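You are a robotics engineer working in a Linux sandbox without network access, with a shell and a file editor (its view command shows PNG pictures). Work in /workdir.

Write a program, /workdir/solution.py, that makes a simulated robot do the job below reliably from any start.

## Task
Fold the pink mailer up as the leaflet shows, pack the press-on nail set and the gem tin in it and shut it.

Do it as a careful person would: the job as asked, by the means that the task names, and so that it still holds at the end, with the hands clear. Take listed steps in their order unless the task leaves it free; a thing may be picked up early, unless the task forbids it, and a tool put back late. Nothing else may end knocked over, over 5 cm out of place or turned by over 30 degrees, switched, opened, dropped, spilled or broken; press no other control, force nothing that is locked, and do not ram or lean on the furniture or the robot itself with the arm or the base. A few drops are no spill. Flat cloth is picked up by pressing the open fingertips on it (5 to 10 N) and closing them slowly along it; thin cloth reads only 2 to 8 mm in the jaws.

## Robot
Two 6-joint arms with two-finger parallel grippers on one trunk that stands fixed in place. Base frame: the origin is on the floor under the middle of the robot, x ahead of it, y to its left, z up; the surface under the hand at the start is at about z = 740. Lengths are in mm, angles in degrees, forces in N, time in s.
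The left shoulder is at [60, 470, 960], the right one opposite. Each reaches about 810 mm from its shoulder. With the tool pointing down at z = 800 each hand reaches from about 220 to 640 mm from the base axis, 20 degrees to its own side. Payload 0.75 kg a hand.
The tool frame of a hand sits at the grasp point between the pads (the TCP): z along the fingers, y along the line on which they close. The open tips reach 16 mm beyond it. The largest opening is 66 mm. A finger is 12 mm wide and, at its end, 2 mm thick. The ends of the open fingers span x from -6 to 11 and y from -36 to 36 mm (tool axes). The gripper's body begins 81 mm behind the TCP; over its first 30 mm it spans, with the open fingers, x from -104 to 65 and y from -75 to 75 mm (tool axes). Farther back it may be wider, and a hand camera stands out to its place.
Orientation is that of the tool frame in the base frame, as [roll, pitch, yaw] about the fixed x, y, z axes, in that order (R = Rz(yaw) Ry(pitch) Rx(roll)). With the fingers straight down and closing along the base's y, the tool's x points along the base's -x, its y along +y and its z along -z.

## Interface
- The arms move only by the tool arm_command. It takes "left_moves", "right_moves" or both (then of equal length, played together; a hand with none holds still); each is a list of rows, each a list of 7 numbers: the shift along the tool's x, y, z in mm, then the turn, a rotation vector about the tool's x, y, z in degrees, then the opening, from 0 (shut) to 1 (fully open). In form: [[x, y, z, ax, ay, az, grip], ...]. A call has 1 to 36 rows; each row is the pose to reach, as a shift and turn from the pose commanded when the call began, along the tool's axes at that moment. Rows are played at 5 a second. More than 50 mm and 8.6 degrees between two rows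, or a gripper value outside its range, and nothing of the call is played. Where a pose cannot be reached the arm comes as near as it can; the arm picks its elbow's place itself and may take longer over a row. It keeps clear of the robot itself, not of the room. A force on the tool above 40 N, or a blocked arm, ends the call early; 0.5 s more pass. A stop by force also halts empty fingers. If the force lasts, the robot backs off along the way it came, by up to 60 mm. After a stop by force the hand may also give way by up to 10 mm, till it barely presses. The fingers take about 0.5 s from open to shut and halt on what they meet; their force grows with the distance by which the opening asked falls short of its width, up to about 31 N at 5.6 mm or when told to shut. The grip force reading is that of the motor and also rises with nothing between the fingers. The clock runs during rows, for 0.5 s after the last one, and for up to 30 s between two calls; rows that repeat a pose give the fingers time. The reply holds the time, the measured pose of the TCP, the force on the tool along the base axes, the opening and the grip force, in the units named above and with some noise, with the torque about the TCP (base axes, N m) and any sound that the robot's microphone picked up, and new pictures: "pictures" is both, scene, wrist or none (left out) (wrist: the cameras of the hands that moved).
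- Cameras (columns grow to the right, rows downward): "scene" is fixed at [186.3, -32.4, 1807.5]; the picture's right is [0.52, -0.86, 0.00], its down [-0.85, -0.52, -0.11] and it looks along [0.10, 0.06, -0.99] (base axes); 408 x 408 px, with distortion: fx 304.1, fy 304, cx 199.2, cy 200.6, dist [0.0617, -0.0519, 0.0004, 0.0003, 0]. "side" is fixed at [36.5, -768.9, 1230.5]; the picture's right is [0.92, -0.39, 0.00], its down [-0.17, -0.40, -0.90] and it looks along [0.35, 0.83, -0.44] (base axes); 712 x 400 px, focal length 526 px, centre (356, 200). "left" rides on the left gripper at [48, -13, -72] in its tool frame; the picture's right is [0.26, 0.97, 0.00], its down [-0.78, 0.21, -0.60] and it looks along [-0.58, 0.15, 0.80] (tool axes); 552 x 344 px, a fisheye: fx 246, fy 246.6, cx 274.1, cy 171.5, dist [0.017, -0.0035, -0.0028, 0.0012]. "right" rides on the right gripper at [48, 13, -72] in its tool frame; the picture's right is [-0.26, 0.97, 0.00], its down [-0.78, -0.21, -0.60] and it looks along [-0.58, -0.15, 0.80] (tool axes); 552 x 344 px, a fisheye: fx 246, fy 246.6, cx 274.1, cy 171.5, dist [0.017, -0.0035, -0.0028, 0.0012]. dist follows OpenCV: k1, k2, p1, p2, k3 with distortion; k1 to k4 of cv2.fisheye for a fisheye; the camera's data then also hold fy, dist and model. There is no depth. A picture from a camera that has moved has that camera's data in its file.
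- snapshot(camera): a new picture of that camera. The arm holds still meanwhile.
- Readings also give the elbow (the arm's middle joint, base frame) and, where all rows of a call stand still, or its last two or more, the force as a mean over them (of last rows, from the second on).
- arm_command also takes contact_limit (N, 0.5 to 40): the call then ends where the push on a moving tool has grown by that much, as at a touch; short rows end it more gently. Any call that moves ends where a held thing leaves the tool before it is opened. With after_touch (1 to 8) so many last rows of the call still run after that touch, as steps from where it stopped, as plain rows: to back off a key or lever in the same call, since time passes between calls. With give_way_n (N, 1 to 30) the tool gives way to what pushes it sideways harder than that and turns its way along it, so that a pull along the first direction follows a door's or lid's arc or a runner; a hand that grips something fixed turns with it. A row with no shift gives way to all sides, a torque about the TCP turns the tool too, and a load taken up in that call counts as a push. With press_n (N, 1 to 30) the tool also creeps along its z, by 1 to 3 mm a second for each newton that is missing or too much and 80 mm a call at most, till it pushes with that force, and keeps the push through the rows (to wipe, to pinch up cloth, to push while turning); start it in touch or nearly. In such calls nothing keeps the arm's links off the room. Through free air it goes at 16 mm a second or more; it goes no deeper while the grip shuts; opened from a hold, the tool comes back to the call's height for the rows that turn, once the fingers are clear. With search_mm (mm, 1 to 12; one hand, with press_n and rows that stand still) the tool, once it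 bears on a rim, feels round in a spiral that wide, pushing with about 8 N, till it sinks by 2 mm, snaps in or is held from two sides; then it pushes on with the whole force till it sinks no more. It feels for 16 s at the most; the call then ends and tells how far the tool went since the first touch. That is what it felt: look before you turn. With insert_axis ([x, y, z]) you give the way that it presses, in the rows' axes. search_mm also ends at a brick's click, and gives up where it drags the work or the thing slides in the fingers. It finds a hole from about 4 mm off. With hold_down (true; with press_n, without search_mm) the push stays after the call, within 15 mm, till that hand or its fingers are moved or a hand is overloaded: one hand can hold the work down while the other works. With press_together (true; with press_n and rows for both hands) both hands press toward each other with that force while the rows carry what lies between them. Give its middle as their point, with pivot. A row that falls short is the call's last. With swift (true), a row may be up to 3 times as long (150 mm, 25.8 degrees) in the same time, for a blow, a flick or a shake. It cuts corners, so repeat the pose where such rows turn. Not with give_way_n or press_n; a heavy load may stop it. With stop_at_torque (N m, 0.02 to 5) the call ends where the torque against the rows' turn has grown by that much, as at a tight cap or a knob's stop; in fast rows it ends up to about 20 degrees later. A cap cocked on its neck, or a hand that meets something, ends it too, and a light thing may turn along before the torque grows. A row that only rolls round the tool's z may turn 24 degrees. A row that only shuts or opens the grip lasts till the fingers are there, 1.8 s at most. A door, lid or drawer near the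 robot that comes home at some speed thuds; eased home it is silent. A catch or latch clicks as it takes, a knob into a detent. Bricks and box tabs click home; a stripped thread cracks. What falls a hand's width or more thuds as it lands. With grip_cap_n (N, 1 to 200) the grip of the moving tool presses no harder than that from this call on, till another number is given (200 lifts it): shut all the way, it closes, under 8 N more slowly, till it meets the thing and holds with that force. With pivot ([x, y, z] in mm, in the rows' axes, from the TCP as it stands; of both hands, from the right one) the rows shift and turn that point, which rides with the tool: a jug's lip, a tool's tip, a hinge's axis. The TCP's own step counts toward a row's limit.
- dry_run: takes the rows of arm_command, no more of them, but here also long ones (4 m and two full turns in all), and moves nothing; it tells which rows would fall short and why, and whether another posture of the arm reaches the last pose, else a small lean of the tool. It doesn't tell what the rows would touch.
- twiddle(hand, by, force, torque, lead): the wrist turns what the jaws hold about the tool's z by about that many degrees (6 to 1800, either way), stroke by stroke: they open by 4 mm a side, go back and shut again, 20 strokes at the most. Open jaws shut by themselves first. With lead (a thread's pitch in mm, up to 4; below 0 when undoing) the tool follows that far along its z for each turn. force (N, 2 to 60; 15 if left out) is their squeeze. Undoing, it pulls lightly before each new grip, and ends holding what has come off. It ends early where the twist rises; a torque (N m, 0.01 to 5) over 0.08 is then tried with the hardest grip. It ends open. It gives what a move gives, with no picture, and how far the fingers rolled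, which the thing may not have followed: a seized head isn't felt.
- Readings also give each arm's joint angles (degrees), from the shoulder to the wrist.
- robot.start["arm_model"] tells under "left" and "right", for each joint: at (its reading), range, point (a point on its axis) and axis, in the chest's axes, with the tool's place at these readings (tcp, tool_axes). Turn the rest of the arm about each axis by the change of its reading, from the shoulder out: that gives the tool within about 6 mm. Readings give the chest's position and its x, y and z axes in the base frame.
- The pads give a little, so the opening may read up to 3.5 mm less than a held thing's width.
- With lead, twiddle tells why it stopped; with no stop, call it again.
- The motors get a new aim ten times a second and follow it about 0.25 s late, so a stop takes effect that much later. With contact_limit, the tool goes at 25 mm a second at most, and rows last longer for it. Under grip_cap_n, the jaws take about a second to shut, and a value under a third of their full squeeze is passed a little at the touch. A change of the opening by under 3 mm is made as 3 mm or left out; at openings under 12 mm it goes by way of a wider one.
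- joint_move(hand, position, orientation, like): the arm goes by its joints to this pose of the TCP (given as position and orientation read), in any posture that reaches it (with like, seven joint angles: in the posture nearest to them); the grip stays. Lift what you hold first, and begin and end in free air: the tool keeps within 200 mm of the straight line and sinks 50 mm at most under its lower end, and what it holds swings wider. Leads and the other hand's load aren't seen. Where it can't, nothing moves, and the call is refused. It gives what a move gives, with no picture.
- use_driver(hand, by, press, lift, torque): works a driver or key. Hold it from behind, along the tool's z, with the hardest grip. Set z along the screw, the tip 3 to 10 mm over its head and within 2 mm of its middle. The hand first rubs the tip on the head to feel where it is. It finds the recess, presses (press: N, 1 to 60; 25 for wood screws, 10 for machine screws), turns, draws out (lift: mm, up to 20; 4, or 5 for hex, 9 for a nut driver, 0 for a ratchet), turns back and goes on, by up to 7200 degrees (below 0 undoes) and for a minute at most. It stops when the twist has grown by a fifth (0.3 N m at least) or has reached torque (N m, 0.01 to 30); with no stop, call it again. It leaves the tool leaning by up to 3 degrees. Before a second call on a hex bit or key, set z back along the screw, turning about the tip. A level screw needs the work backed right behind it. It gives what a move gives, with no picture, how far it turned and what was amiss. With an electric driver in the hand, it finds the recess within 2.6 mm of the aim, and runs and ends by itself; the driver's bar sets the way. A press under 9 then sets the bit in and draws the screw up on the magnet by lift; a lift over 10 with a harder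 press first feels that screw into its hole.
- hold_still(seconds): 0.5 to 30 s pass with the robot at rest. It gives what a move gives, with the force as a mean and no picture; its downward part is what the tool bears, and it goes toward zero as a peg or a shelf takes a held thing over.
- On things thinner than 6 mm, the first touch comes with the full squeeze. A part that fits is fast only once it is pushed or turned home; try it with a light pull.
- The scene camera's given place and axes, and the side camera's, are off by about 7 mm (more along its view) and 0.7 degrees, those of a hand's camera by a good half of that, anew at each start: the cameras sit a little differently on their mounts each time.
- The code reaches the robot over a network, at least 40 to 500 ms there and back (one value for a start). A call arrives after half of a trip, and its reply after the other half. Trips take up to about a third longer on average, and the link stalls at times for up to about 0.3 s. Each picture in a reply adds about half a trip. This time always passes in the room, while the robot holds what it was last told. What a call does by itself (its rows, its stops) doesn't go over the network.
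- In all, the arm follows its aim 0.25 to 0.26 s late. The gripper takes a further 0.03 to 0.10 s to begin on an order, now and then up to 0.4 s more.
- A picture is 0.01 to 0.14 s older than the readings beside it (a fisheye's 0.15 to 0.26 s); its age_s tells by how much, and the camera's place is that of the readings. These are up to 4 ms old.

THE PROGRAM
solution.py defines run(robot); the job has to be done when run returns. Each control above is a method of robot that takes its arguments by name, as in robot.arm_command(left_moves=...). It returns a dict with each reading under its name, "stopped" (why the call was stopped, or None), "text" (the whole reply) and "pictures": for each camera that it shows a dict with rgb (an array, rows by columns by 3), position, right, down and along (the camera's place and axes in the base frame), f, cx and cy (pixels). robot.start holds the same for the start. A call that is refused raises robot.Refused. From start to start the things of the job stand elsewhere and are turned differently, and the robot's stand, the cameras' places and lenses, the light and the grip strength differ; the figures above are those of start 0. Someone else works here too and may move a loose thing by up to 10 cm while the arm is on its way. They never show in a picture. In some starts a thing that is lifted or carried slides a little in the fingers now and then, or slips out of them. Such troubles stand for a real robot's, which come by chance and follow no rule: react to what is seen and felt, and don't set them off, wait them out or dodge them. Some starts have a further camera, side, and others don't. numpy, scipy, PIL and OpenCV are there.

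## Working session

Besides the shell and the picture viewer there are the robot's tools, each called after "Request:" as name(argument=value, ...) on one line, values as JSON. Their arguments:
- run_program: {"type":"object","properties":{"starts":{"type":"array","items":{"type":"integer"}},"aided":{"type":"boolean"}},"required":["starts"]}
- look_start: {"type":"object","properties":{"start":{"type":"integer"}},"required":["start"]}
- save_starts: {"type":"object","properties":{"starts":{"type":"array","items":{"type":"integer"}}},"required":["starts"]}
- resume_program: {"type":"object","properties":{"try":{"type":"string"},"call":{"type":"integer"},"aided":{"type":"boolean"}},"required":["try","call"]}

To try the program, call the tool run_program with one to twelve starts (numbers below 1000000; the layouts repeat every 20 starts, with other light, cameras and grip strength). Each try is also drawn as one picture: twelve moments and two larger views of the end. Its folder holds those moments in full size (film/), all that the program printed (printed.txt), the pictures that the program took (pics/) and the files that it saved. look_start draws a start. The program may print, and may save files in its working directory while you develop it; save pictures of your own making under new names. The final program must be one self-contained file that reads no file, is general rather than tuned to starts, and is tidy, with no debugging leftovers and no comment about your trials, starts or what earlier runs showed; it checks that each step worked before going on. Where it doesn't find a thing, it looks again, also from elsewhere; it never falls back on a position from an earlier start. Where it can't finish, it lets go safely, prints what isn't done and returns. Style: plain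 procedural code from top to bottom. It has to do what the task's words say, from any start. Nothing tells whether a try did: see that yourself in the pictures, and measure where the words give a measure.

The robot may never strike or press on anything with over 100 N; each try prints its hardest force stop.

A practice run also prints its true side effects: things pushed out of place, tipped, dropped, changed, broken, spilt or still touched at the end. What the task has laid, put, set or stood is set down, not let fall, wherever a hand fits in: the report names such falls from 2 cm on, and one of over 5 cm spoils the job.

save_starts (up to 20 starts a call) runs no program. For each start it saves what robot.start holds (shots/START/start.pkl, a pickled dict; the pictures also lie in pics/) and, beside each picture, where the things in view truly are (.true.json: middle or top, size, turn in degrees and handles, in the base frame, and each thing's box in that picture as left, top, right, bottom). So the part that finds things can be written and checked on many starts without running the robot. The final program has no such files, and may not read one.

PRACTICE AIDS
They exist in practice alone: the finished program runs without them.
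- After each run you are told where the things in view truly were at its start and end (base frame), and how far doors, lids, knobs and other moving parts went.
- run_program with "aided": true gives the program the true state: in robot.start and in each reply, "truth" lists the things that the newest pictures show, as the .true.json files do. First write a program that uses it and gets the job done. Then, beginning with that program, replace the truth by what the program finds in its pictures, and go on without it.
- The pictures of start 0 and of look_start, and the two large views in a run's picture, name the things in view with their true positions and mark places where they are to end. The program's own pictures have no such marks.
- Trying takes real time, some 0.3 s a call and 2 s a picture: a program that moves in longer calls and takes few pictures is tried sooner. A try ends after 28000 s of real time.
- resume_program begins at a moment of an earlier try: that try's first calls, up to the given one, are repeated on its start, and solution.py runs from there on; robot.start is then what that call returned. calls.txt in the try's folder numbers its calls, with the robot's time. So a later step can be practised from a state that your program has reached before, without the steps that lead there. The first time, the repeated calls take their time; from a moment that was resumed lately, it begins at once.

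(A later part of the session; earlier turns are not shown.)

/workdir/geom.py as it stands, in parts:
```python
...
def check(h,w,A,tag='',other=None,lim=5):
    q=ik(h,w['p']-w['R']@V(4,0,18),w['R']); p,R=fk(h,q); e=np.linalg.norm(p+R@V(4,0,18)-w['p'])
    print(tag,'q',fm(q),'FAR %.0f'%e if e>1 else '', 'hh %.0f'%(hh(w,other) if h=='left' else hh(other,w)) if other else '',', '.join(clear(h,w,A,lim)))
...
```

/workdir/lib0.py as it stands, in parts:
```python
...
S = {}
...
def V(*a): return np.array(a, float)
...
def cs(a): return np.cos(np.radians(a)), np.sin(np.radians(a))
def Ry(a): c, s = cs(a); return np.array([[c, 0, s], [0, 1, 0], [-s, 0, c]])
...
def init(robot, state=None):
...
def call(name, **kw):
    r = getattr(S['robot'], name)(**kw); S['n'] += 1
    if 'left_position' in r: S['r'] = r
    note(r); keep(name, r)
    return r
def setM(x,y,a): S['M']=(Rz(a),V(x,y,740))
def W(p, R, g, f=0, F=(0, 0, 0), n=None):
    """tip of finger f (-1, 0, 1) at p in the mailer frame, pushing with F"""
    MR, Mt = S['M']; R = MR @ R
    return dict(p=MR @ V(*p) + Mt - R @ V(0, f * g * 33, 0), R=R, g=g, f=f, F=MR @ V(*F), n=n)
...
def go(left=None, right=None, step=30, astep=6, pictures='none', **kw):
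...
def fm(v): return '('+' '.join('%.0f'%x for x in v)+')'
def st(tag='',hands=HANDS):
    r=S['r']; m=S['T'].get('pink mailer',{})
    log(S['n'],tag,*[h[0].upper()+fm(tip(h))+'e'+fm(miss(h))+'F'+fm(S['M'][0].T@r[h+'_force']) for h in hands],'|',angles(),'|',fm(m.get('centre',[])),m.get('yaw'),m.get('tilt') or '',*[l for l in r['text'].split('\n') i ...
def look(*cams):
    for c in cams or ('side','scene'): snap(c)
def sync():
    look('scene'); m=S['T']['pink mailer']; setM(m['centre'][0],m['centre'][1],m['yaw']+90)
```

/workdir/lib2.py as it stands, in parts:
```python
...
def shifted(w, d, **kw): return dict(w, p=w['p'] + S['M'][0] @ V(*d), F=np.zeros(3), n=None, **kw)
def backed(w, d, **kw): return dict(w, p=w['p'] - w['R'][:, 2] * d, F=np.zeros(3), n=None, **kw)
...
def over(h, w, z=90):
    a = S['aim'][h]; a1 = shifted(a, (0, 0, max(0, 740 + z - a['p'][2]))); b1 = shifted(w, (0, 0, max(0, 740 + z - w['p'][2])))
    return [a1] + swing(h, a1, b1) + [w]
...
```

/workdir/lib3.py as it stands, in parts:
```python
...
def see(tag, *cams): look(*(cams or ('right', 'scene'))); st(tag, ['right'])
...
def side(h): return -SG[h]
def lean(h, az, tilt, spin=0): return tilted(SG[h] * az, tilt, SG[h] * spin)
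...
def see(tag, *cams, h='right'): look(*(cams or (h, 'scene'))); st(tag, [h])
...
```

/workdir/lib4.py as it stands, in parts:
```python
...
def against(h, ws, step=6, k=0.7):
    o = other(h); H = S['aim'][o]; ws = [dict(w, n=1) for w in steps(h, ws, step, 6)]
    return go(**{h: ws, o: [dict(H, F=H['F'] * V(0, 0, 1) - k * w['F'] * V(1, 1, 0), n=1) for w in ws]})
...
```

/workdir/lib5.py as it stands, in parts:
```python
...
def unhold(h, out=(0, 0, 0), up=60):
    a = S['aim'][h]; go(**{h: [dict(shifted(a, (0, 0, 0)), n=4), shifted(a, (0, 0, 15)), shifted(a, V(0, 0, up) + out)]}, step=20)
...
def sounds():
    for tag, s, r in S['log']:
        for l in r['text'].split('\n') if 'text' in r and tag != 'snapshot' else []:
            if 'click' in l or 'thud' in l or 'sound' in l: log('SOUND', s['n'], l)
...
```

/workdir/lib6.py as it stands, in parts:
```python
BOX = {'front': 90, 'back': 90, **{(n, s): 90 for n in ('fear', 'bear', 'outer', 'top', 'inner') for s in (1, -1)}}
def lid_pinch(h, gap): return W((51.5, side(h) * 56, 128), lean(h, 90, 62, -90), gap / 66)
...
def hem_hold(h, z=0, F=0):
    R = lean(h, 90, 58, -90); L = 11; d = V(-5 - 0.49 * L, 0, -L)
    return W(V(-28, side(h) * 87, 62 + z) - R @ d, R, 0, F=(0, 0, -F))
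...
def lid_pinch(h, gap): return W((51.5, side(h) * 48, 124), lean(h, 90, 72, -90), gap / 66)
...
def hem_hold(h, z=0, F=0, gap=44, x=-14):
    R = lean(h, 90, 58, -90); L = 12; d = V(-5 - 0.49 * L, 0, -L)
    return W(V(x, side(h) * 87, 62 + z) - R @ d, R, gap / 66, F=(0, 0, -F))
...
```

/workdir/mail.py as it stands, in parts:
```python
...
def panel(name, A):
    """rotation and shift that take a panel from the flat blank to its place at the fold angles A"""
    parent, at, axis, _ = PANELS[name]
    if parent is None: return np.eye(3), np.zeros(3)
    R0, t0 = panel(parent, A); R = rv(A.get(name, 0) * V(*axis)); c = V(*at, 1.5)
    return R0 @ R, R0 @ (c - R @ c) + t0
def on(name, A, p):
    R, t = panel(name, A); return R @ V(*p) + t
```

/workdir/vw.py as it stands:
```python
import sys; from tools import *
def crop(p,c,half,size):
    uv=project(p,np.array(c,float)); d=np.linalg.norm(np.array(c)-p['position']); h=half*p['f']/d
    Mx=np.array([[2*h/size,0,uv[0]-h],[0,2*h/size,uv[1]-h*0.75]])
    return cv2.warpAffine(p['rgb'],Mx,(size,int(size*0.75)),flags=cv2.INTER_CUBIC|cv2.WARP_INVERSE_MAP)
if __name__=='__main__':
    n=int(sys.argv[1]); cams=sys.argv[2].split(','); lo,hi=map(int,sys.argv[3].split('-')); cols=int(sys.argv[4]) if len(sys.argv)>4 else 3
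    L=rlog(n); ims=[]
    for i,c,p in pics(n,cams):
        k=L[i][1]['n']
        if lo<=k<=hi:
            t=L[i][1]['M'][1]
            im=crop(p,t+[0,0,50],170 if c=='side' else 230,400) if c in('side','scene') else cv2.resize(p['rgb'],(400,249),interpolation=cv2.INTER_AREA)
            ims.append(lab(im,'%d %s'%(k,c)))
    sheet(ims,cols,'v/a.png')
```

```bash
cd /workdir && cat >> lib6.py <<'E'
def behind(name, A, p, reach, R, F=0, off=0, dx=0):
    """one finger behind a panel with its tip at p; the panel ends reach farther up the finger"""
    n = panel(name, A)[0][:, 2]; m = n @ R; f = np.sign(m[1])
    d = max(m @ V(x, f * (4 + 0.375 * l), -l) for l in (0, reach) for x in (-5 - 0.49 * l, 5 + 0.29 * l))
    return on(name, A, (*p, 0)) - n * (d + off) - V(dx, 0, 0), f, n * F
def wedge(h, lid, tuck, off=0, gap=None, r=None, F=0, y=-22, dx=0):
    """the front finger on the tuck, the rear one behind the lid"""
    A = dict(BOX, lid=lid, tuck=tuck); t = np.interp(tuck, [0, 30, 60, 90, 135], [5, 28, 42, 38, 12]); r = r or np.interp(tuck, [40, 90], [35, 40])
    R = Ry(-t) @ lean(h, 90, np.interp(tuck, [0, 60], [38, 33]), 90); p, f, F = behind('tuck', A, (210 + r, side(h) * y), (53 - r) * 1.25, R, F, off, dx)
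    gap = np.clip((55 - p[0]) / cs(t)[0], 0, 66) * np.interp(tuck, [30, 70], [0, 1])
    return W(p, R, gap / 66, f, F)
def wingp(h, w, off=0, F=0, dx=0):
    """the front finger on the wing, the rear one behind the lid"""
    s = side(h); A = {**BOX, ('wing', s): w}; az = np.interp(w, [0, 30, 60, 90, 130], [88, 65, 52, 58, 84]); r = np.interp(w, [40, 90], [33, 38])
    R = lean(h, az, 62, -90); p, f, F = behind(('wing', s), A, (110.7 + 45, s * (77 + r)), (50 - r) * 1.15, R, F, off, dx)
    gap = np.clip((55 - p[0]) / cs(az)[1], 0, 66) * np.interp(w, [30, 70], [0, 1])
    return W(p, R, gap / 66, f, F)
def hold_hem(h):
    go(**{h: over(h, shifted(hem_hold(h, 25), (0, 80 * side(h), 0)), 90) + [hem_hold(h, 15)]}, step=45, astep=8); go(**{h: [hem_hold(h), dict(hem_hold(h, -1, 18), n=6)]}, step=10); sync(); st('held')
def fold_wing(h, top=158):
    w = wingp(h, 0, 8); go(**{h: over(h, backed(w, 70), 120)}, step=45, astep=8); go(**{h: [w]}, step=15)
    for part in ((0, 10, 20, 30, 40), (50, 60, 70), (80, 90, 105, 120), (130, 140, 150, top, top)):
        against(h, [wingp(h, a, F=np.interp(a, [0, 10, 110, 130], [1, 3.5, 3.5, 0]), dx=np.interp(a, [0, 20, 60, 100], [0, 10, 10, 0])) for a in part], 10, 0.9); look(h, 'scene'); st('w%d %.1f' % (part[-1], S['r'][h + '_opening']))
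    against(h, [wingp(h, a) for a in (140, 120, 100, 85)] + [backed(wingp(h, 85, 14), 0), backed(wingp(h, 85, 14), 90)], 20); see('rest', h, 'scene', h=h)
E
cat > e39.py <<'E'
def main(robot):
    init(robot,(44,345)); h='left'; o='right'
    w=wedge(h,0,0,8); go(left=over(h,backed(w,50),200),step=45,astep=8); go(left=[w],step=15)
    for part in ((0,10,20,30,40),(50,60,70),(80,90,105),(120,135,135)):
        against(h,[wedge(h,0,a,F=np.interp(a,[0,10,110,130],[1,5,5,2]),dx=np.interp(a,[0,20,60,100],[0,6,6,0])) for a in part],10,1); look(h,'scene'); st('t%d'%part[-1])
    against(h,[wedge(h,0,a) for a in (115,100,85,70)]+[backed(wedge(h,0,65,10),50)],20); see('rest',h,'scene',h=h)
    go(left=[shifted(S['aim'][h],(0,170,0))])
    go(right=[dict(lid_pinch(o,40),n=3),backed(lid_pinch(o,40),130)],step=20); sync()
    hold_hem(o); fold_wing(h); unhold(o,(0,-90,0),40)
    hold_hem(h); fold_wing(o)
E
cat > p3.py <<'E'
from geom import *
for f in '23456': exec(open('lib%s.py'%f).read())
setM(393,8,-1)
wr=lid_pinch('right',3)
for t in (0,30,60,90,110,135):
    A=dict(BOX,tuck=t); w=wedge('left',0,t); check('left',w,A,'t%d g%.0f'%(t,w['g']*66),wr)
wr=hem_hold('right')
for t in (0,30,60,90,120,160):
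    A={**BOX,'tuck':75,('wing',1):t}; w=wingp('left',t); check('left',w,A,'w%d g%.0f'%(t,w['g']*66),wr,8)
E
python p3.py | cut -c1-220; ./mk e39.py
```

```text
t0 g0 q (42 37 63 31 54 -63)  hh 68 fin-1/tuck 0
t30 g0 q (51 26 85 11 26 -58)  hh 69 tip-1/tuck 5, fin-1/tuck 0
t60 g31 q (56 24 93 -36 15 -17)  hh 62 tip-1/tuck 2, fin-1/tuck 0
t90 g55 q (55 25 93 -23 15 -28)  hh 55 tip-1/tuck 0, fin-1/tuck 4
t110 g48 q (52 28 87 7 23 -52)  hh 46 tip-1/tuck 0
t135 g37 q (51 31 86 24 33 -60)  hh 33 tip+1/tuck 0, fin+1/tuck 4
w0 g0 q (22 36 101 86 55 47)  hh 187 tip+1/wingL 4, fin+1/wingL 0
w30 g0 q (29 27 120 124 39 5)  hh 185 tip+1/wingL 4, fin+1/wingL 0
w60 g28 q (38 24 126 155 33 -24)  hh 171 tip+1/wingL 1, fin+1/wingL 1
w90 g49 q (37 24 123 143 33 -10)  hh 152 tip+1/wingL 0, fin+1/wingL 6
w120 g40 q (36 29 118 116 42 21)  hh 128 tip-1/wingL 0, fin-1/wingL 7
w160 g22 q (34 34 106 101 45 39)  hh 115 tip-1/wingL 0, fin-1/lid 1, fin-1/wingL 0
```

```bash
cd /workdir && python - <<'E'
s=open('lib6.py').read()
s=s.replace("m = n @ R; f = np.sign(m[1])\n    d = max(m @ V(x, f * (4 + 0.375 * l), -l) for l in (0, reach) for","m = n @ R; f = -np.sign(R[0, 1])\n    d = max(m @ V(x, y, -l) for l in (0, reach) for y in (0, f * (4 + 0.375 * l)) for")
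s=s.replace("np.interp(tuck, [0, 60], [38, 33]), 90); p, f","np.interp(tuck, [0, 50, 90, 135], [36, 15, 15, 30]), 90); p, f").replace("[5, 28, 42, 38, 12]","[5, 26, 38, 34, 12]")
open('lib6.py','w').write(s)
E
python p3.py | cut -c1-220; ./mk e39.py
```

```text
t0 g0 q (43 38 61 28 56 -61)  hh 68 fin-1/tuck 0
t30 g0 q (54 30 73 -7 42 -39)  hh 68 tip-1/tuck 4, fin-1/tuck 0
t60 g31 q (61 31 76 -34 44 -16)  hh 59 tip-1/tuck 0, fin-1/tuck 0
t90 g52 q (60 32 75 -28 45 -20)  hh 52 tip-1/tuck 0
t110 g46 q (55 33 76 -8 40 -36)  hh 45 tip-1/tuck 0
t135 g35 q (49 36 75 18 41 -56)  hh 25 tip+1/lid 0, tip+1/tuck 4, fin+1/lid 0, fin+1/tuck 0, tip-1/tuck 0
w0 g0 q (22 36 101 86 55 47)  hh 187 tip+1/wingL 4, fin+1/wingL 0
w30 g0 q (29 27 120 124 39 5)  hh 185 tip+1/wingL 4, fin+1/wingL 0
w60 g28 q (38 24 126 155 33 -24)  hh 171 tip+1/wingL 1, fin+1/wingL 1
w90 g49 q (37 24 123 143 33 -10)  hh 152 tip+1/wingL 0, fin+1/wingL 6
w120 g39 q (32 32 110 107 42 29)  hh 133 tip+1/wingL 0, tip-1/lid 0, tip-1/wingL 2, fin-1/lid 0, fin-1/wingL 0
w160 g19 q (32 36 101 96 45 43)  hh 117 tip+1/wingL 0, fin+1/wingL 4, tip-1/lid 1, fin-1/lid 0, fin-1/wingL 0
```

Request:
resume_program(try="044_start18", call=345, aided=true)

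```text
start 18: the program ran to its end; ended at 781 s after 61 calls; force stops 0; side effects: order box left roll is still touched; picture: runs/045_start18/film.png
truly, at the start (base frame, mm): pink mailer middle [347.0, 48.0, 741.0], turned -82.0 degrees; press-on nail set middle [299.0, -318.0, 748.0], turned -120.0 degrees; pink mailer inside top [351.0, 49.0, 743.0], turned -82.0 degrees; gem tin middle [313.0, 308.0, 748.0], turned -62.0 degrees; pink mailer right inner wall middle [373.0, -133.0, 741.0], turned to -0.0 degrees (shut 90.0, open 0.0); pink mailer right wall top middle [369.0, -101.0, 741.0], turned to -0.0 degrees (shut 90.0, open 0.0); pink mailer right outer wall middle [364.0, -69.0, 741.0], turned to -0.0 degrees (shut 90.0, open 0.0); pink mailer right front ear middle [284.0, -70.0, 741.0], turned to -0.0 degrees (shut 90.0, open 0.0); pink mailer right back ear middle [441.0, -47.0, 741.0], turned to 0.0 degrees (shut 90.0, open 0.0); pink mailer left wall top middle [325.0, 197.0, 741.0], turned to -0.0 degrees (shut 90.0, open 0.0); pink mailer left inner wall middle [321.0, 229.0, 741.0], turned to -0.0 degrees (shut 90.0, open 0.0); pink mailer left outer wall middle [330.0, 165.0, 741.0], turned to -0.0 degrees (shut 90.0, open 0.0); pink mailer left back ear middle [410.0, 166.0, 741.0], turned to 0.0 degrees (shut 90.0, open 0.0); pink mailer right lid wing middle [520.0, -26.0, 741.0], turned to 0.0 degrees (shut 90.0, open 0.0); pink mailer left front ear middle [253.0, 143.0, 741.0], turned to -0.0 degrees (shut 90.0, open 0.0); pink mailer left lid wing middle [492.0, 169.0, 741.0], turned to 0.0 degrees (shut 90.0, open 0.0)
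truly, at the end (base frame, mm): pink mailer middle [394.0, 9.0, 741.0], turned -95.0 degrees; press-on nail set middle [386.0, -29.0, 751.0], turned -7.0 degrees; pink mailer inside top [398.0, 9.0, 743.0], turned -95.0 degrees; gem tin middle [397.0, 41.0, 752.0], turned 107.0 degrees; pink mailer left wall top middle [401.0, 93.0, 800.0], turned to 94.3 degrees (shut 90.0, open 0.0); pink mailer left outer wall middle [401.0, 97.0, 771.0], turned to 90.4 degrees (shut 90.0, open 0.0); pink mailer left inner wall middle [401.0, 90.0, 771.0], turned to 85.3 degrees (shut 90.0, open 0.0); pink mailer left front ear middle [372.0, 96.0, 769.0], turned to 90.2 degrees (shut 90.0, open 0.0); pink mailer left lid wing middle [428.0, 84.0, 850.0], turned to 87.2 degrees (shut 90.0, open 0.0); pink mailer front wall middle [343.0, 13.0, 771.0], turned to 90.5 degrees (shut 90.0, open 0.0); pink mailer lid middle [443.0, 5.0, 850.0], turned to 2.0 degrees (shut 90.0, open 0.0); pink mailer back wall middle [445.0, 5.0, 771.0], turned to 90.1 degrees (shut 90.0, open 0.0); pink mailer right lid wing middle [424.0, -90.0, 850.0], turned to 30.7 degrees (shut 90.0, open 0.0); pink mailer tuck flap middle [416.0, 7.0, 906.0], turned to 73.5 degrees (shut 90.0, open 0.0); pink mailer right wall top middle [386.0, -76.0, 800.0], turned to 94.3 degrees (shut 90.0, open 0.0); pink mailer right outer wall middle [386.0, -79.0, 771.0], turned to 89.6 degrees (shut 90.0, open 0.0)
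truly, parts that move: pink mailer right inner wall turns from 90 (shut) to 0 (open) degrees: -0 at the start, -0 to 85.3 on the way, 85 at the end; pink mailer right wall top turns from 90 (shut) to 0 (open) degrees: -0 at the start, -0 to 94.3 on the way, 94.3 at the end; pink mailer right outer wall turns from 90 (shut) to 0 (open) degrees: -0 at the start, -0 to 90.5 on the way, 89.6 at the end; pink mailer right front ear turns from 90 (shut) to 0 (open) degrees: -0 at the start, -0 to 90.2 on the way, 89.4 at the end; pink mailer right back ear turns from 90 (shut) to 0 (open) degrees: 0 at the start, 0 to 90.4 on the way, 89.4 at the end; pink mailer left wall top turns from 90 (shut) to 0 (open) degrees: -0 at the start, -0 to 94.3 on the way, 94.3 at the end; pink mailer left inner wall turns from 90 (shut) to 0 (open) degrees: -0 at the start, -0 to 85.3 on the way, 85.3 at the end; pink mailer left outer wall turns from 90 (shut) to 0 (open) degrees: -0 at the start, -0 to 90.5 on the way, 90.4 at the end
```

```bash
cd /workdir && cat runs/045*/log.txt | sed -E 's/ (low|lwt|liw|lfe|lbe|row|rwt|riw|rfe|rbe)=[-0-9]+//g' | cut -c1-190
```

```text
350 t40 L(29 -17 185)e(-3 5 -9)F(7 -4 -1) R(52 -47 123)e(0 1 -1)F(-6 -3 1) | fw=91 bw=90 l=6 tf=40 | (396 8 741) -92.0 
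353 t70 L(15 -17 177)e(2 5 -2)F(-5 11 2) R(51 -46 123)e(-1 2 -1)F(-6 -3 2) | fw=90 bw=91 l=7 tf=57 | (397 8 742) -92.0 
356 t105 L(18 -15 153)e(6 7 -1)F(-3 4 5) R(51 -46 123)e(-0 2 -1)F(-1 -2 2) | fw=90 bw=91 l=2 tf=108 | (395 10 741) -94.0 
359 t135 L(22 -20 137)e(2 2 3)F(-8 6 4) R(52 -47 123)e(1 1 -1)F(2 -1 1) | fw=90 bw=91 tf=134 | (395 10 741) -95.0 
362 rest L(-6 -7 225)e(-1 2 -3)F(7 -12 -1) | fw=90 bw=91 tf=74 | (394 11 741) -95.0 
368 held L(-9 157 228)e(-2 4 -0)F(4 -5 -1) R(-15 -70 65)e(-1 1 2)F(-3 -6 23) | fw=90 bw=90 tf=74 | (394 11 741) -95.0 
373 w40 5.8 L(25 107 105)e(-6 -4 -1)F(8 -1 -8) R(-14 -69 66)e(0 3 2)F(-6 -6 25) | fw=90 bw=90 l=6 tf=74 llw=42 | (392 13 742) -93.0 
376 w70 52.8 L(7 91 106)e(-5 -6 1)F(-2 2 -6) R(-13 -68 65)e(1 3 2)F(-0 -5 23) | fw=90 bw=90 l=6 tf=74 llw=78 | (392 13 741) -93.0 
379 w120 39.7 L(16 59 109)e(-1 -2 3)F(-10 4 3) R(-13 -68 66)e(1 3 2)F(-3 -4 23) | fw=90 bw=90 tf=74 llw=124 | (392 13 741) -93.0 
382 w158 20.3 L(34 43 107)e(-1 0 1)F(-8 6 3) R(-13 -68 66)e(1 3 2)F(-1 -0 21) | fw=90 bw=89 tf=74 llw=159 | (392 13 741) -93.0 
385 rest L(-30 164 150)e(-2 -2 2)F(6 -5 -6) | fw=90 bw=89 tf=74 llw=87 | (392 13 741) -93.0 
389 held L(-13 69 67)e(1 -3 3)F(-3 5 24) R(-16 -161 105)e(-2 -1 1)F(4 4 -6) | fw=90 bw=89 tf=74 llw=87 | (394 10 741) -95.0 
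394 w40 5.8 L(-13 69 67)e(1 -3 3)F(-7 8 23) R(26 -108 105)e(-5 3 -1)F(7 3 -6) | fw=90 bw=89 tf=74 llw=87 rlw=48 | (394 9 741) -95.0 
WARN 394 right [ 45.2  24.  125.6 174.6  35.2 -38.5]
397 w70 52.2 L(-13 68 66)e(1 -4 2)F(-5 7 25) R(6 -90 108)e(-7 6 2)F(-2 -1 -4) | fw=90 bw=89 tf=74 llw=87 rlw=32 | (393 9 741) -95.0 
400 w120 39.1 L(-13 68 66)e(1 -4 3)F(-7 7 23) R(18 -61 107)e(1 -0 1)F(-6 -5 3) | fw=90 bw=89 l=2 tf=74 llw=87 rlw=32 | (394 9 741) -95.0 
403 w158 20.3 L(-13 68 66)e(1 -4 3)F(-8 4 24) R(36 -44 104)e(1 -2 -1)F(-6 -7 3) | fw=90 bw=90 l=2 tf=74 llw=87 rlw=31 | (394 9 741) -95.0 
406 rest R(-29 -168 149)e(-1 -1 1)F(3 6 -5) | fw=90 bw=90 l=2 tf=74 llw=87 rlw=31 | (394 9 741) -95.0 
```

```bash
cd /workdir && python - <<'E'
s=open('lib6.py').read()
s=s.replace("[88, 65, 52, 58, 84]); r = np.interp(w, [40, 90], [33, 38])\n    R = lean(h, az, 62, -90)","[88, 68, 60, 64, 84]); r = np.interp(w, [40, 120], [31, 37])\n    R = lean(h, az, 58, -90)")
s=s.replace("[1, 3.5, 3.5, 0]), dx=np.interp(a, [0, 20, 60, 100], [0, 10, 10, 0])","[1, 3, 3, 0]), dx=np.interp(a, [0, 20, 60, 100], [0, 5, 4, 0])")
s+='''
def shut(h, lid, tuck, r=29, off=0, wide=0, F=0):
    """the lid's front edge between the fingertips"""
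    A = dict(BOX, lid=lid, tuck=tuck); t = np.interp(lid, [0, 66], [10, 28]); R = Ry(-t) @ lean(h, 90, np.interp(lid, [0, 40], [25, 12]), 90)
    c, z = Ry(-t)[:, 0], -Ry(-t)[:, 2]; p = on('tuck', A, (210 + r, 0, -1 - off)); apex = on('lid', A, (210, 0, 0)); e = -panel('lid', A)[0][:, 0]
    q = apex + e * ((p - apex) @ z) / (e @ z); gap = max((q - p) @ c, (apex - p) @ c) + off
    f = -np.sign(R[0, 1]); g = min(66, gap + wide)
    return W(p + c * gap, R, g / 66, -f, F=V(0, 0, -F))
def lid_press(h, lid, F=0, u=76, t=28):
    R = Ry(-t) @ lean(h, 90, 12, 90); A = dict(BOX, lid=lid)
    return W(on('lid', A, (110.7 + u, 0, -1)), R, 1, np.sign(R[0, 1]), F=panel('lid', A)[0][:, 2] * F)
def tip_hold(h, z=0, F=0): return W((-5, side(h) * 87.5, 63 + z), lean(h, 90, 40, 0), 0, F=(0, 0, -F))
'''
open('lib6.py','w').write(s)
E
cat > p3.py <<'E'
from geom import *
for f in '23456': exec(open('lib%s.py'%f).read())
setM(393,8,-5)
wl=tip_hold('left'); B={**BOX,('wing',1):90,('wing',-1):90}
check('left',wl,{**B,'tuck':74},'hold',None,10)
for l,t in ((0,74),(5,90),(15,105),(25,113),(45,113),(60,112),(66,110)):
    A={**B,'lid':l,'tuck':t}; w=shut('right',l,t); check('right',w,A,'l%d g%.0f'%(l,w['g']*66),wl,5); print('    ',fm(S['M'][0].T@(w['p']+w['R'][:,1]*w['f']*w['g']*33-S['M'][1])),fm(on('lid',A,(186.7,0,-1))))
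for l in (66,78,90):
    A={**B,'lid':l,'tuck':95}; w=lid_press('right',l); check('right',w,A,'p%d'%l,wl,8)
E
python p3.py | cut -c1-200
cat > e40.py <<'E'
def main(robot):
    init(robot,(45,389)); h='right'; o='left'
    fold_wing(h)
    unhold(o,(0,50,0),30); go(left=over(o,tip_hold(o,15),90),step=40); go(left=[tip_hold(o),dict(tip_hold(o,0,15),n=5)],step=10); sync(); st('held')
    w=shut(h,0,74,off=8); go(right=over(h,backed(w,45),200),step=45,astep=8); go(right=[w],step=15); see('at')
    for part in (((0,80),(5,92),(12,104)),((18,110),(25,113),(35,113)),((45,113),(53,113)),((60,112),(66,110))):
        go(right=[shut(h,l,t,F=np.interp(l,[0,5,20],[2,5,1])) for l,t in part],step=8); look(h,'scene','side'); st('l%d %.1f'%(part[-1][0],S['r']['right_opening']))
    go(right=[dict(shut(h,66,110,wide=40,F=1),n=4)]+[lid_press(h,l,1.5) for l in (70,76,82)],step=8); see('p82',h,'scene','side')
    go(right=[lid_press(h,90,3),dict(lid_press(h,91,10),n=4)],step=6); see('p90',h,'scene','side')
    unhold(h,(0,-100,40)); unhold(o,(0,100,0)); see('end','scene','side'); call('hold_still',seconds=10); see('end','scene'); sounds()
E
./mk e40.py
```

```text
hold q (34 32 103 60 41 -17)   tip+1/outerL 1, tip+1/topL 1, tip+1/innerL 5, tip-1/outerL 3, tip-1/topL 1, tip-1/innerL 5
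l0 g29 q (50 34 69 8 52 -41)  hh 80 tip+1/tuck 0, fin+1/tuck 4
     (53 0 175) (54 0 137)
l5 g31 q (52 34 71 5 50 -38)  hh 79 tip+1/tuck 0, tip-1/lid 4, tip-1/tuck 3
     (44 -0 166) (47 0 137)
l15 g30 q (55 34 73 -2 48 -32)  hh 76 tip+1/tuck 0, tip-1/lid 0, tip-1/tuck 1, fin-1/lid 3, fin-1/tuck 2
     (29 -0 152) (34 0 135)
l25 g29 q (58 34 75 -9 48 -26)  hh 68 tip+1/tuck 0, tip-1/lid 0, tip-1/tuck 3, fin-1/lid 1, fin-1/tuck 3
     (16 0 139) (22 0 131)
l45 g32 q (63 36 77 -21 49 -14)  hh 45 tip+1/tuck 0, tip-1/lid 0, fin-1/lid 4
     (-3 0 117) (-0 0 116)
l60 g35 q (65 37 81 -29 44 -5)  hh 46 tip+1/tuck 0, tip-1/lid 0
     (-9 -0 98) (-13 0 101)
l66 g38 q (66 38 82 -32 43 -2)  hh 48 tip+1/tuck 0, tip-1/lid 0
     (-11 -0 90) (-17 0 94)
p66 q (68 37 84 -34 43 2)  hh 65 tip-1/lid 0, fin-1/lid 7
p78 q (68 39 85 -35 41 4)  hh 60 tip-1/lid 0
p90 q (69 40 85 -37 40 6)  hh 53 tip-1/lid 0
```

Request:
resume_program(try="045_start18", call=389, aided=true)

```text
start 18: the program ran to its end; ended at 845 s after 55 calls; force stops 0; side effects: none; picture: runs/046_start18/film.png
truly, at the start (base frame, mm): pink mailer middle [347.0, 48.0, 741.0], turned -82.0 degrees; press-on nail set middle [299.0, -318.0, 748.0], turned -120.0 degrees; pink mailer inside top [351.0, 49.0, 743.0], turned -82.0 degrees; gem tin middle [313.0, 308.0, 748.0], turned -62.0 degrees; pink mailer right inner wall middle [373.0, -133.0, 741.0], turned to -0.0 degrees (shut 90.0, open 0.0); pink mailer right wall top middle [369.0, -101.0, 741.0], turned to -0.0 degrees (shut 90.0, open 0.0); pink mailer right outer wall middle [364.0, -69.0, 741.0], turned to -0.0 degrees (shut 90.0, open 0.0); pink mailer right front ear middle [284.0, -70.0, 741.0], turned to -0.0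 degrees (shut 90.0, open 0.0); pink mailer right back ear middle [441.0, -47.0, 741.0], turned to 0.0 degrees (shut 90.0, open 0.0); pink mailer left wall top middle [325.0, 197.0, 741.0], turned to -0.0 degrees (shut 90.0, open 0.0); pink mailer left inner wall middle [321.0, 229.0, 741.0], turned to -0.0 degrees (shut 90.0, open 0.0); pink mailer left outer wall middle [330.0, 165.0, 741.0], turned to -0.0 degrees (shut 90.0, open 0.0); pink mailer left back ear middle [410.0, 166.0, 741.0], turned to 0.0 degrees (shut 90.0, open 0.0); pink mailer right lid wing middle [520.0, -26.0, 741.0], turned to 0.0 degrees (shut 90.0, open 0.0); pink mailer left front ear middle [253.0, 143.0, 741.0], turned to -0.0 degrees (shut 90.0, open 0.0); pink mailer left lid wing middle [492.0, 169.0, 741.0], turned to 0.0 degrees (shut 90.0, open 0.0)
truly, at the end (base frame, mm): pink mailer middle [394.0, 9.0, 741.0], turned -95.0 degrees; press-on nail set middle [386.0, -29.0, 751.0], turned -7.0 degrees; pink mailer inside top [398.0, 9.0, 743.0], turned -95.0 degrees; gem tin middle [397.0, 41.0, 752.0], turned 107.0 degrees; pink mailer right wall top middle [387.0, -76.0, 800.0], turned to 94.3 degrees (shut 90.0, open 0.0); pink mailer right lid wing middle [386.0, -68.0, 786.0], turned to 88.7 degrees (shut 90.0, open 0.0); pink mailer left wall top middle [401.0, 94.0, 800.0], turned to 93.9 degrees (shut 90.0, open 0.0); pink mailer right outer wall middle [386.0, -79.0, 771.0], turned to 89.6 degrees (shut 90.0, open 0.0); pink mailer right inner wall middle [387.0, -72.0, 771.0], turned to 85.0 degrees (shut 90.0, open 0.0); pink mailer lid middle [395.0, 9.0, 807.0], turned to 82.0 degrees (shut 90.0, open 0.0); pink mailer tuck flap middle [346.0, 13.0, 787.0], turned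 to 96.6 degrees (shut 90.0, open 0.0); pink mailer left lid wing middle [399.0, 86.0, 786.0], turned to 88.7 degrees (shut 90.0, open 0.0); pink mailer left outer wall middle [401.0, 97.0, 771.0], turned to 89.5 degrees (shut 90.0, open 0.0); pink mailer right back ear middle [415.0, -78.0, 769.0], turned to 89.5 degrees (shut 90.0, open 0.0); pink mailer left inner wall middle [401.0, 90.0, 771.0], turned to 85.4 degrees (shut 90.0, open 0.0); pink mailer front wall middle [342.0, 13.0, 771.0], turned to 89.5 degrees (shut 90.0, open 0.0)
truly, parts that move: pink mailer right inner wall turns from 90 (shut) to 0 (open) degrees: -0 at the start, -0 to 85.3 on the way, 85 at the end; pink mailer right wall top turns from 90 (shut) to 0 (open) degrees: -0 at the start, -0 to 94.3 on the way, 94.3 at the end; pink mailer right outer wall turns from 90 (shut) to 0 (open) degrees: -0 at the start, -0 to 90.5 on the way, 89.6 at the end; pink mailer right front ear turns from 90 (shut) to 0 (open) degrees: -0 at the start, -0 to 89.4 on the way, 89.4 at the end; pink mailer right back ear turns from 90 (shut) to 0 (open) degrees: 0 at the start, 0 to 90.4 on the way, 89.5 at the end; pink mailer left wall top turns from 90 (shut) to 0 (open) degrees: -0 at the start, -0 to 94.3 on the way, 93.9 at the end; pink mailer left inner wall turns from 90 (shut) to 0 (open) degrees: -0 at the start, -0 to 85.4 on the way, 85.4 at the end; pink mailer left outer wall turns from 90 (shut) to 0 (open) degrees: -0 at the start, -0 to 90.5 on the way, 89.5 at the end
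```

```bash
cd /workdir && cat runs/046*/log.txt | sed -E 's/ (low|lwt|liw|lfe|lbe|row|rwt|riw|rfe|rbe)=[-0-9]+//g' | cut -c1-190; python vw.py 46 side,right 408-450 4
```

```text
394 w40 5.8 L(-13 68 66)e(1 -4 3)F(-9 7 24) R(33 -107 105)e(-4 1 -1)F(7 4 -6) | fw=90 bw=90 l=4 tf=74 llw=87 rlw=44 | (394 9 741) -95.0 
397 w70 40.6 L(-13 67 66)e(1 -4 3)F(-5 6 25) R(17 -94 106)e(-3 0 -0)F(-3 -4 -3) | fw=90 bw=90 l=4 tf=74 llw=87 rlw=76 | (394 9 741) -95.0 
400 w120 37.7 L(-13 67 66)e(1 -4 3)F(-8 8 25) R(19 -64 106)e(1 -2 -0)F(-6 -5 3) | fw=90 bw=90 tf=74 llw=87 rlw=121 | (394 9 741) -95.0 
403 w158 20.3 L(-13 67 66)e(1 -4 3)F(-7 4 23) R(36 -46 104)e(1 -3 -2)F(-7 -8 4) | fw=90 bw=90 tf=73 llw=87 rlw=156 | (394 9 741) -95.0 
406 rest R(-18 -168 155)e(-2 -0 1)F(3 4 -6) | fw=90 bw=90 l=2 tf=73 llw=87 rlw=85 | (394 9 741) -95.0 
410 held L(-4 88 61)e(1 -1 -2)F(-3 2 13) R(-19 -168 155)e(-3 -2 1)F(2 3 -3) | fw=90 bw=90 tf=73 llw=87 rlw=85 | (394 9 742) -95.0 
414 at R(62 -2 183)e(0 -3 -2)F(-8 -12 -0) | fw=90 bw=90 tf=73 llw=87 rlw=85 | (394 9 741) -95.0 
418 l12 30.4 L(-5 88 61)e(1 -1 -2)F(-2 0 14) R(35 -3 149)e(1 -3 -5)F(7 10 2) | fw=90 bw=91 l=12 tf=115 llw=87 rlw=85 | (394 9 741) -95.0 
422 l35 29.9 L(-5 88 61)e(1 -1 -2)F(-1 1 13) R(9 -3 131)e(4 -3 2)F(2 2 7) | fw=90 bw=91 l=32 tf=116 llw=87 rlw=86 | (394 9 741) -95.0 
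426 l53 33.9 L(-5 88 61)e(1 -1 -2)F(-0 1 13) R(-8 -1 107)e(-2 -1 0)F(0 1 6) | fw=90 bw=91 l=54 tf=109 llw=88 rlw=88 | (394 9 741) -95.0 
430 l66 37.7 L(-5 88 61)e(1 -1 -2)F(-0 1 14) R(-12 -0 91)e(-2 -0 1)F(-0 1 5) | fw=90 bw=91 l=67 tf=105 llw=88 rlw=88 | (394 9 741) -95.0 
434 p82 R(-17 -5 74)e(7 -5 0)F(3 1 5) | fw=90 bw=91 l=81 tf=98 llw=89 rlw=89 | (394 9 741) -95.0 
438 p90 R(-16 -5 73)e(9 -5 10)F(-3 -8 23) | fw=90 bw=90 l=83 tf=96 llw=89 rlw=89 | (394 9 741) -95.0 
442 end R(-24 -102 161)e(0 -2 -1)F(2 8 -3) | fw=90 bw=91 l=82 tf=97 llw=89 rlw=89 | (394 9 741) -95.0 
444 end R(-24 -104 161)e(0 -4 -1)F(2 5 -4) | fw=90 bw=91 l=82 tf=97 llw=89 rlw=89 | (394 9 741) -95.0 
```

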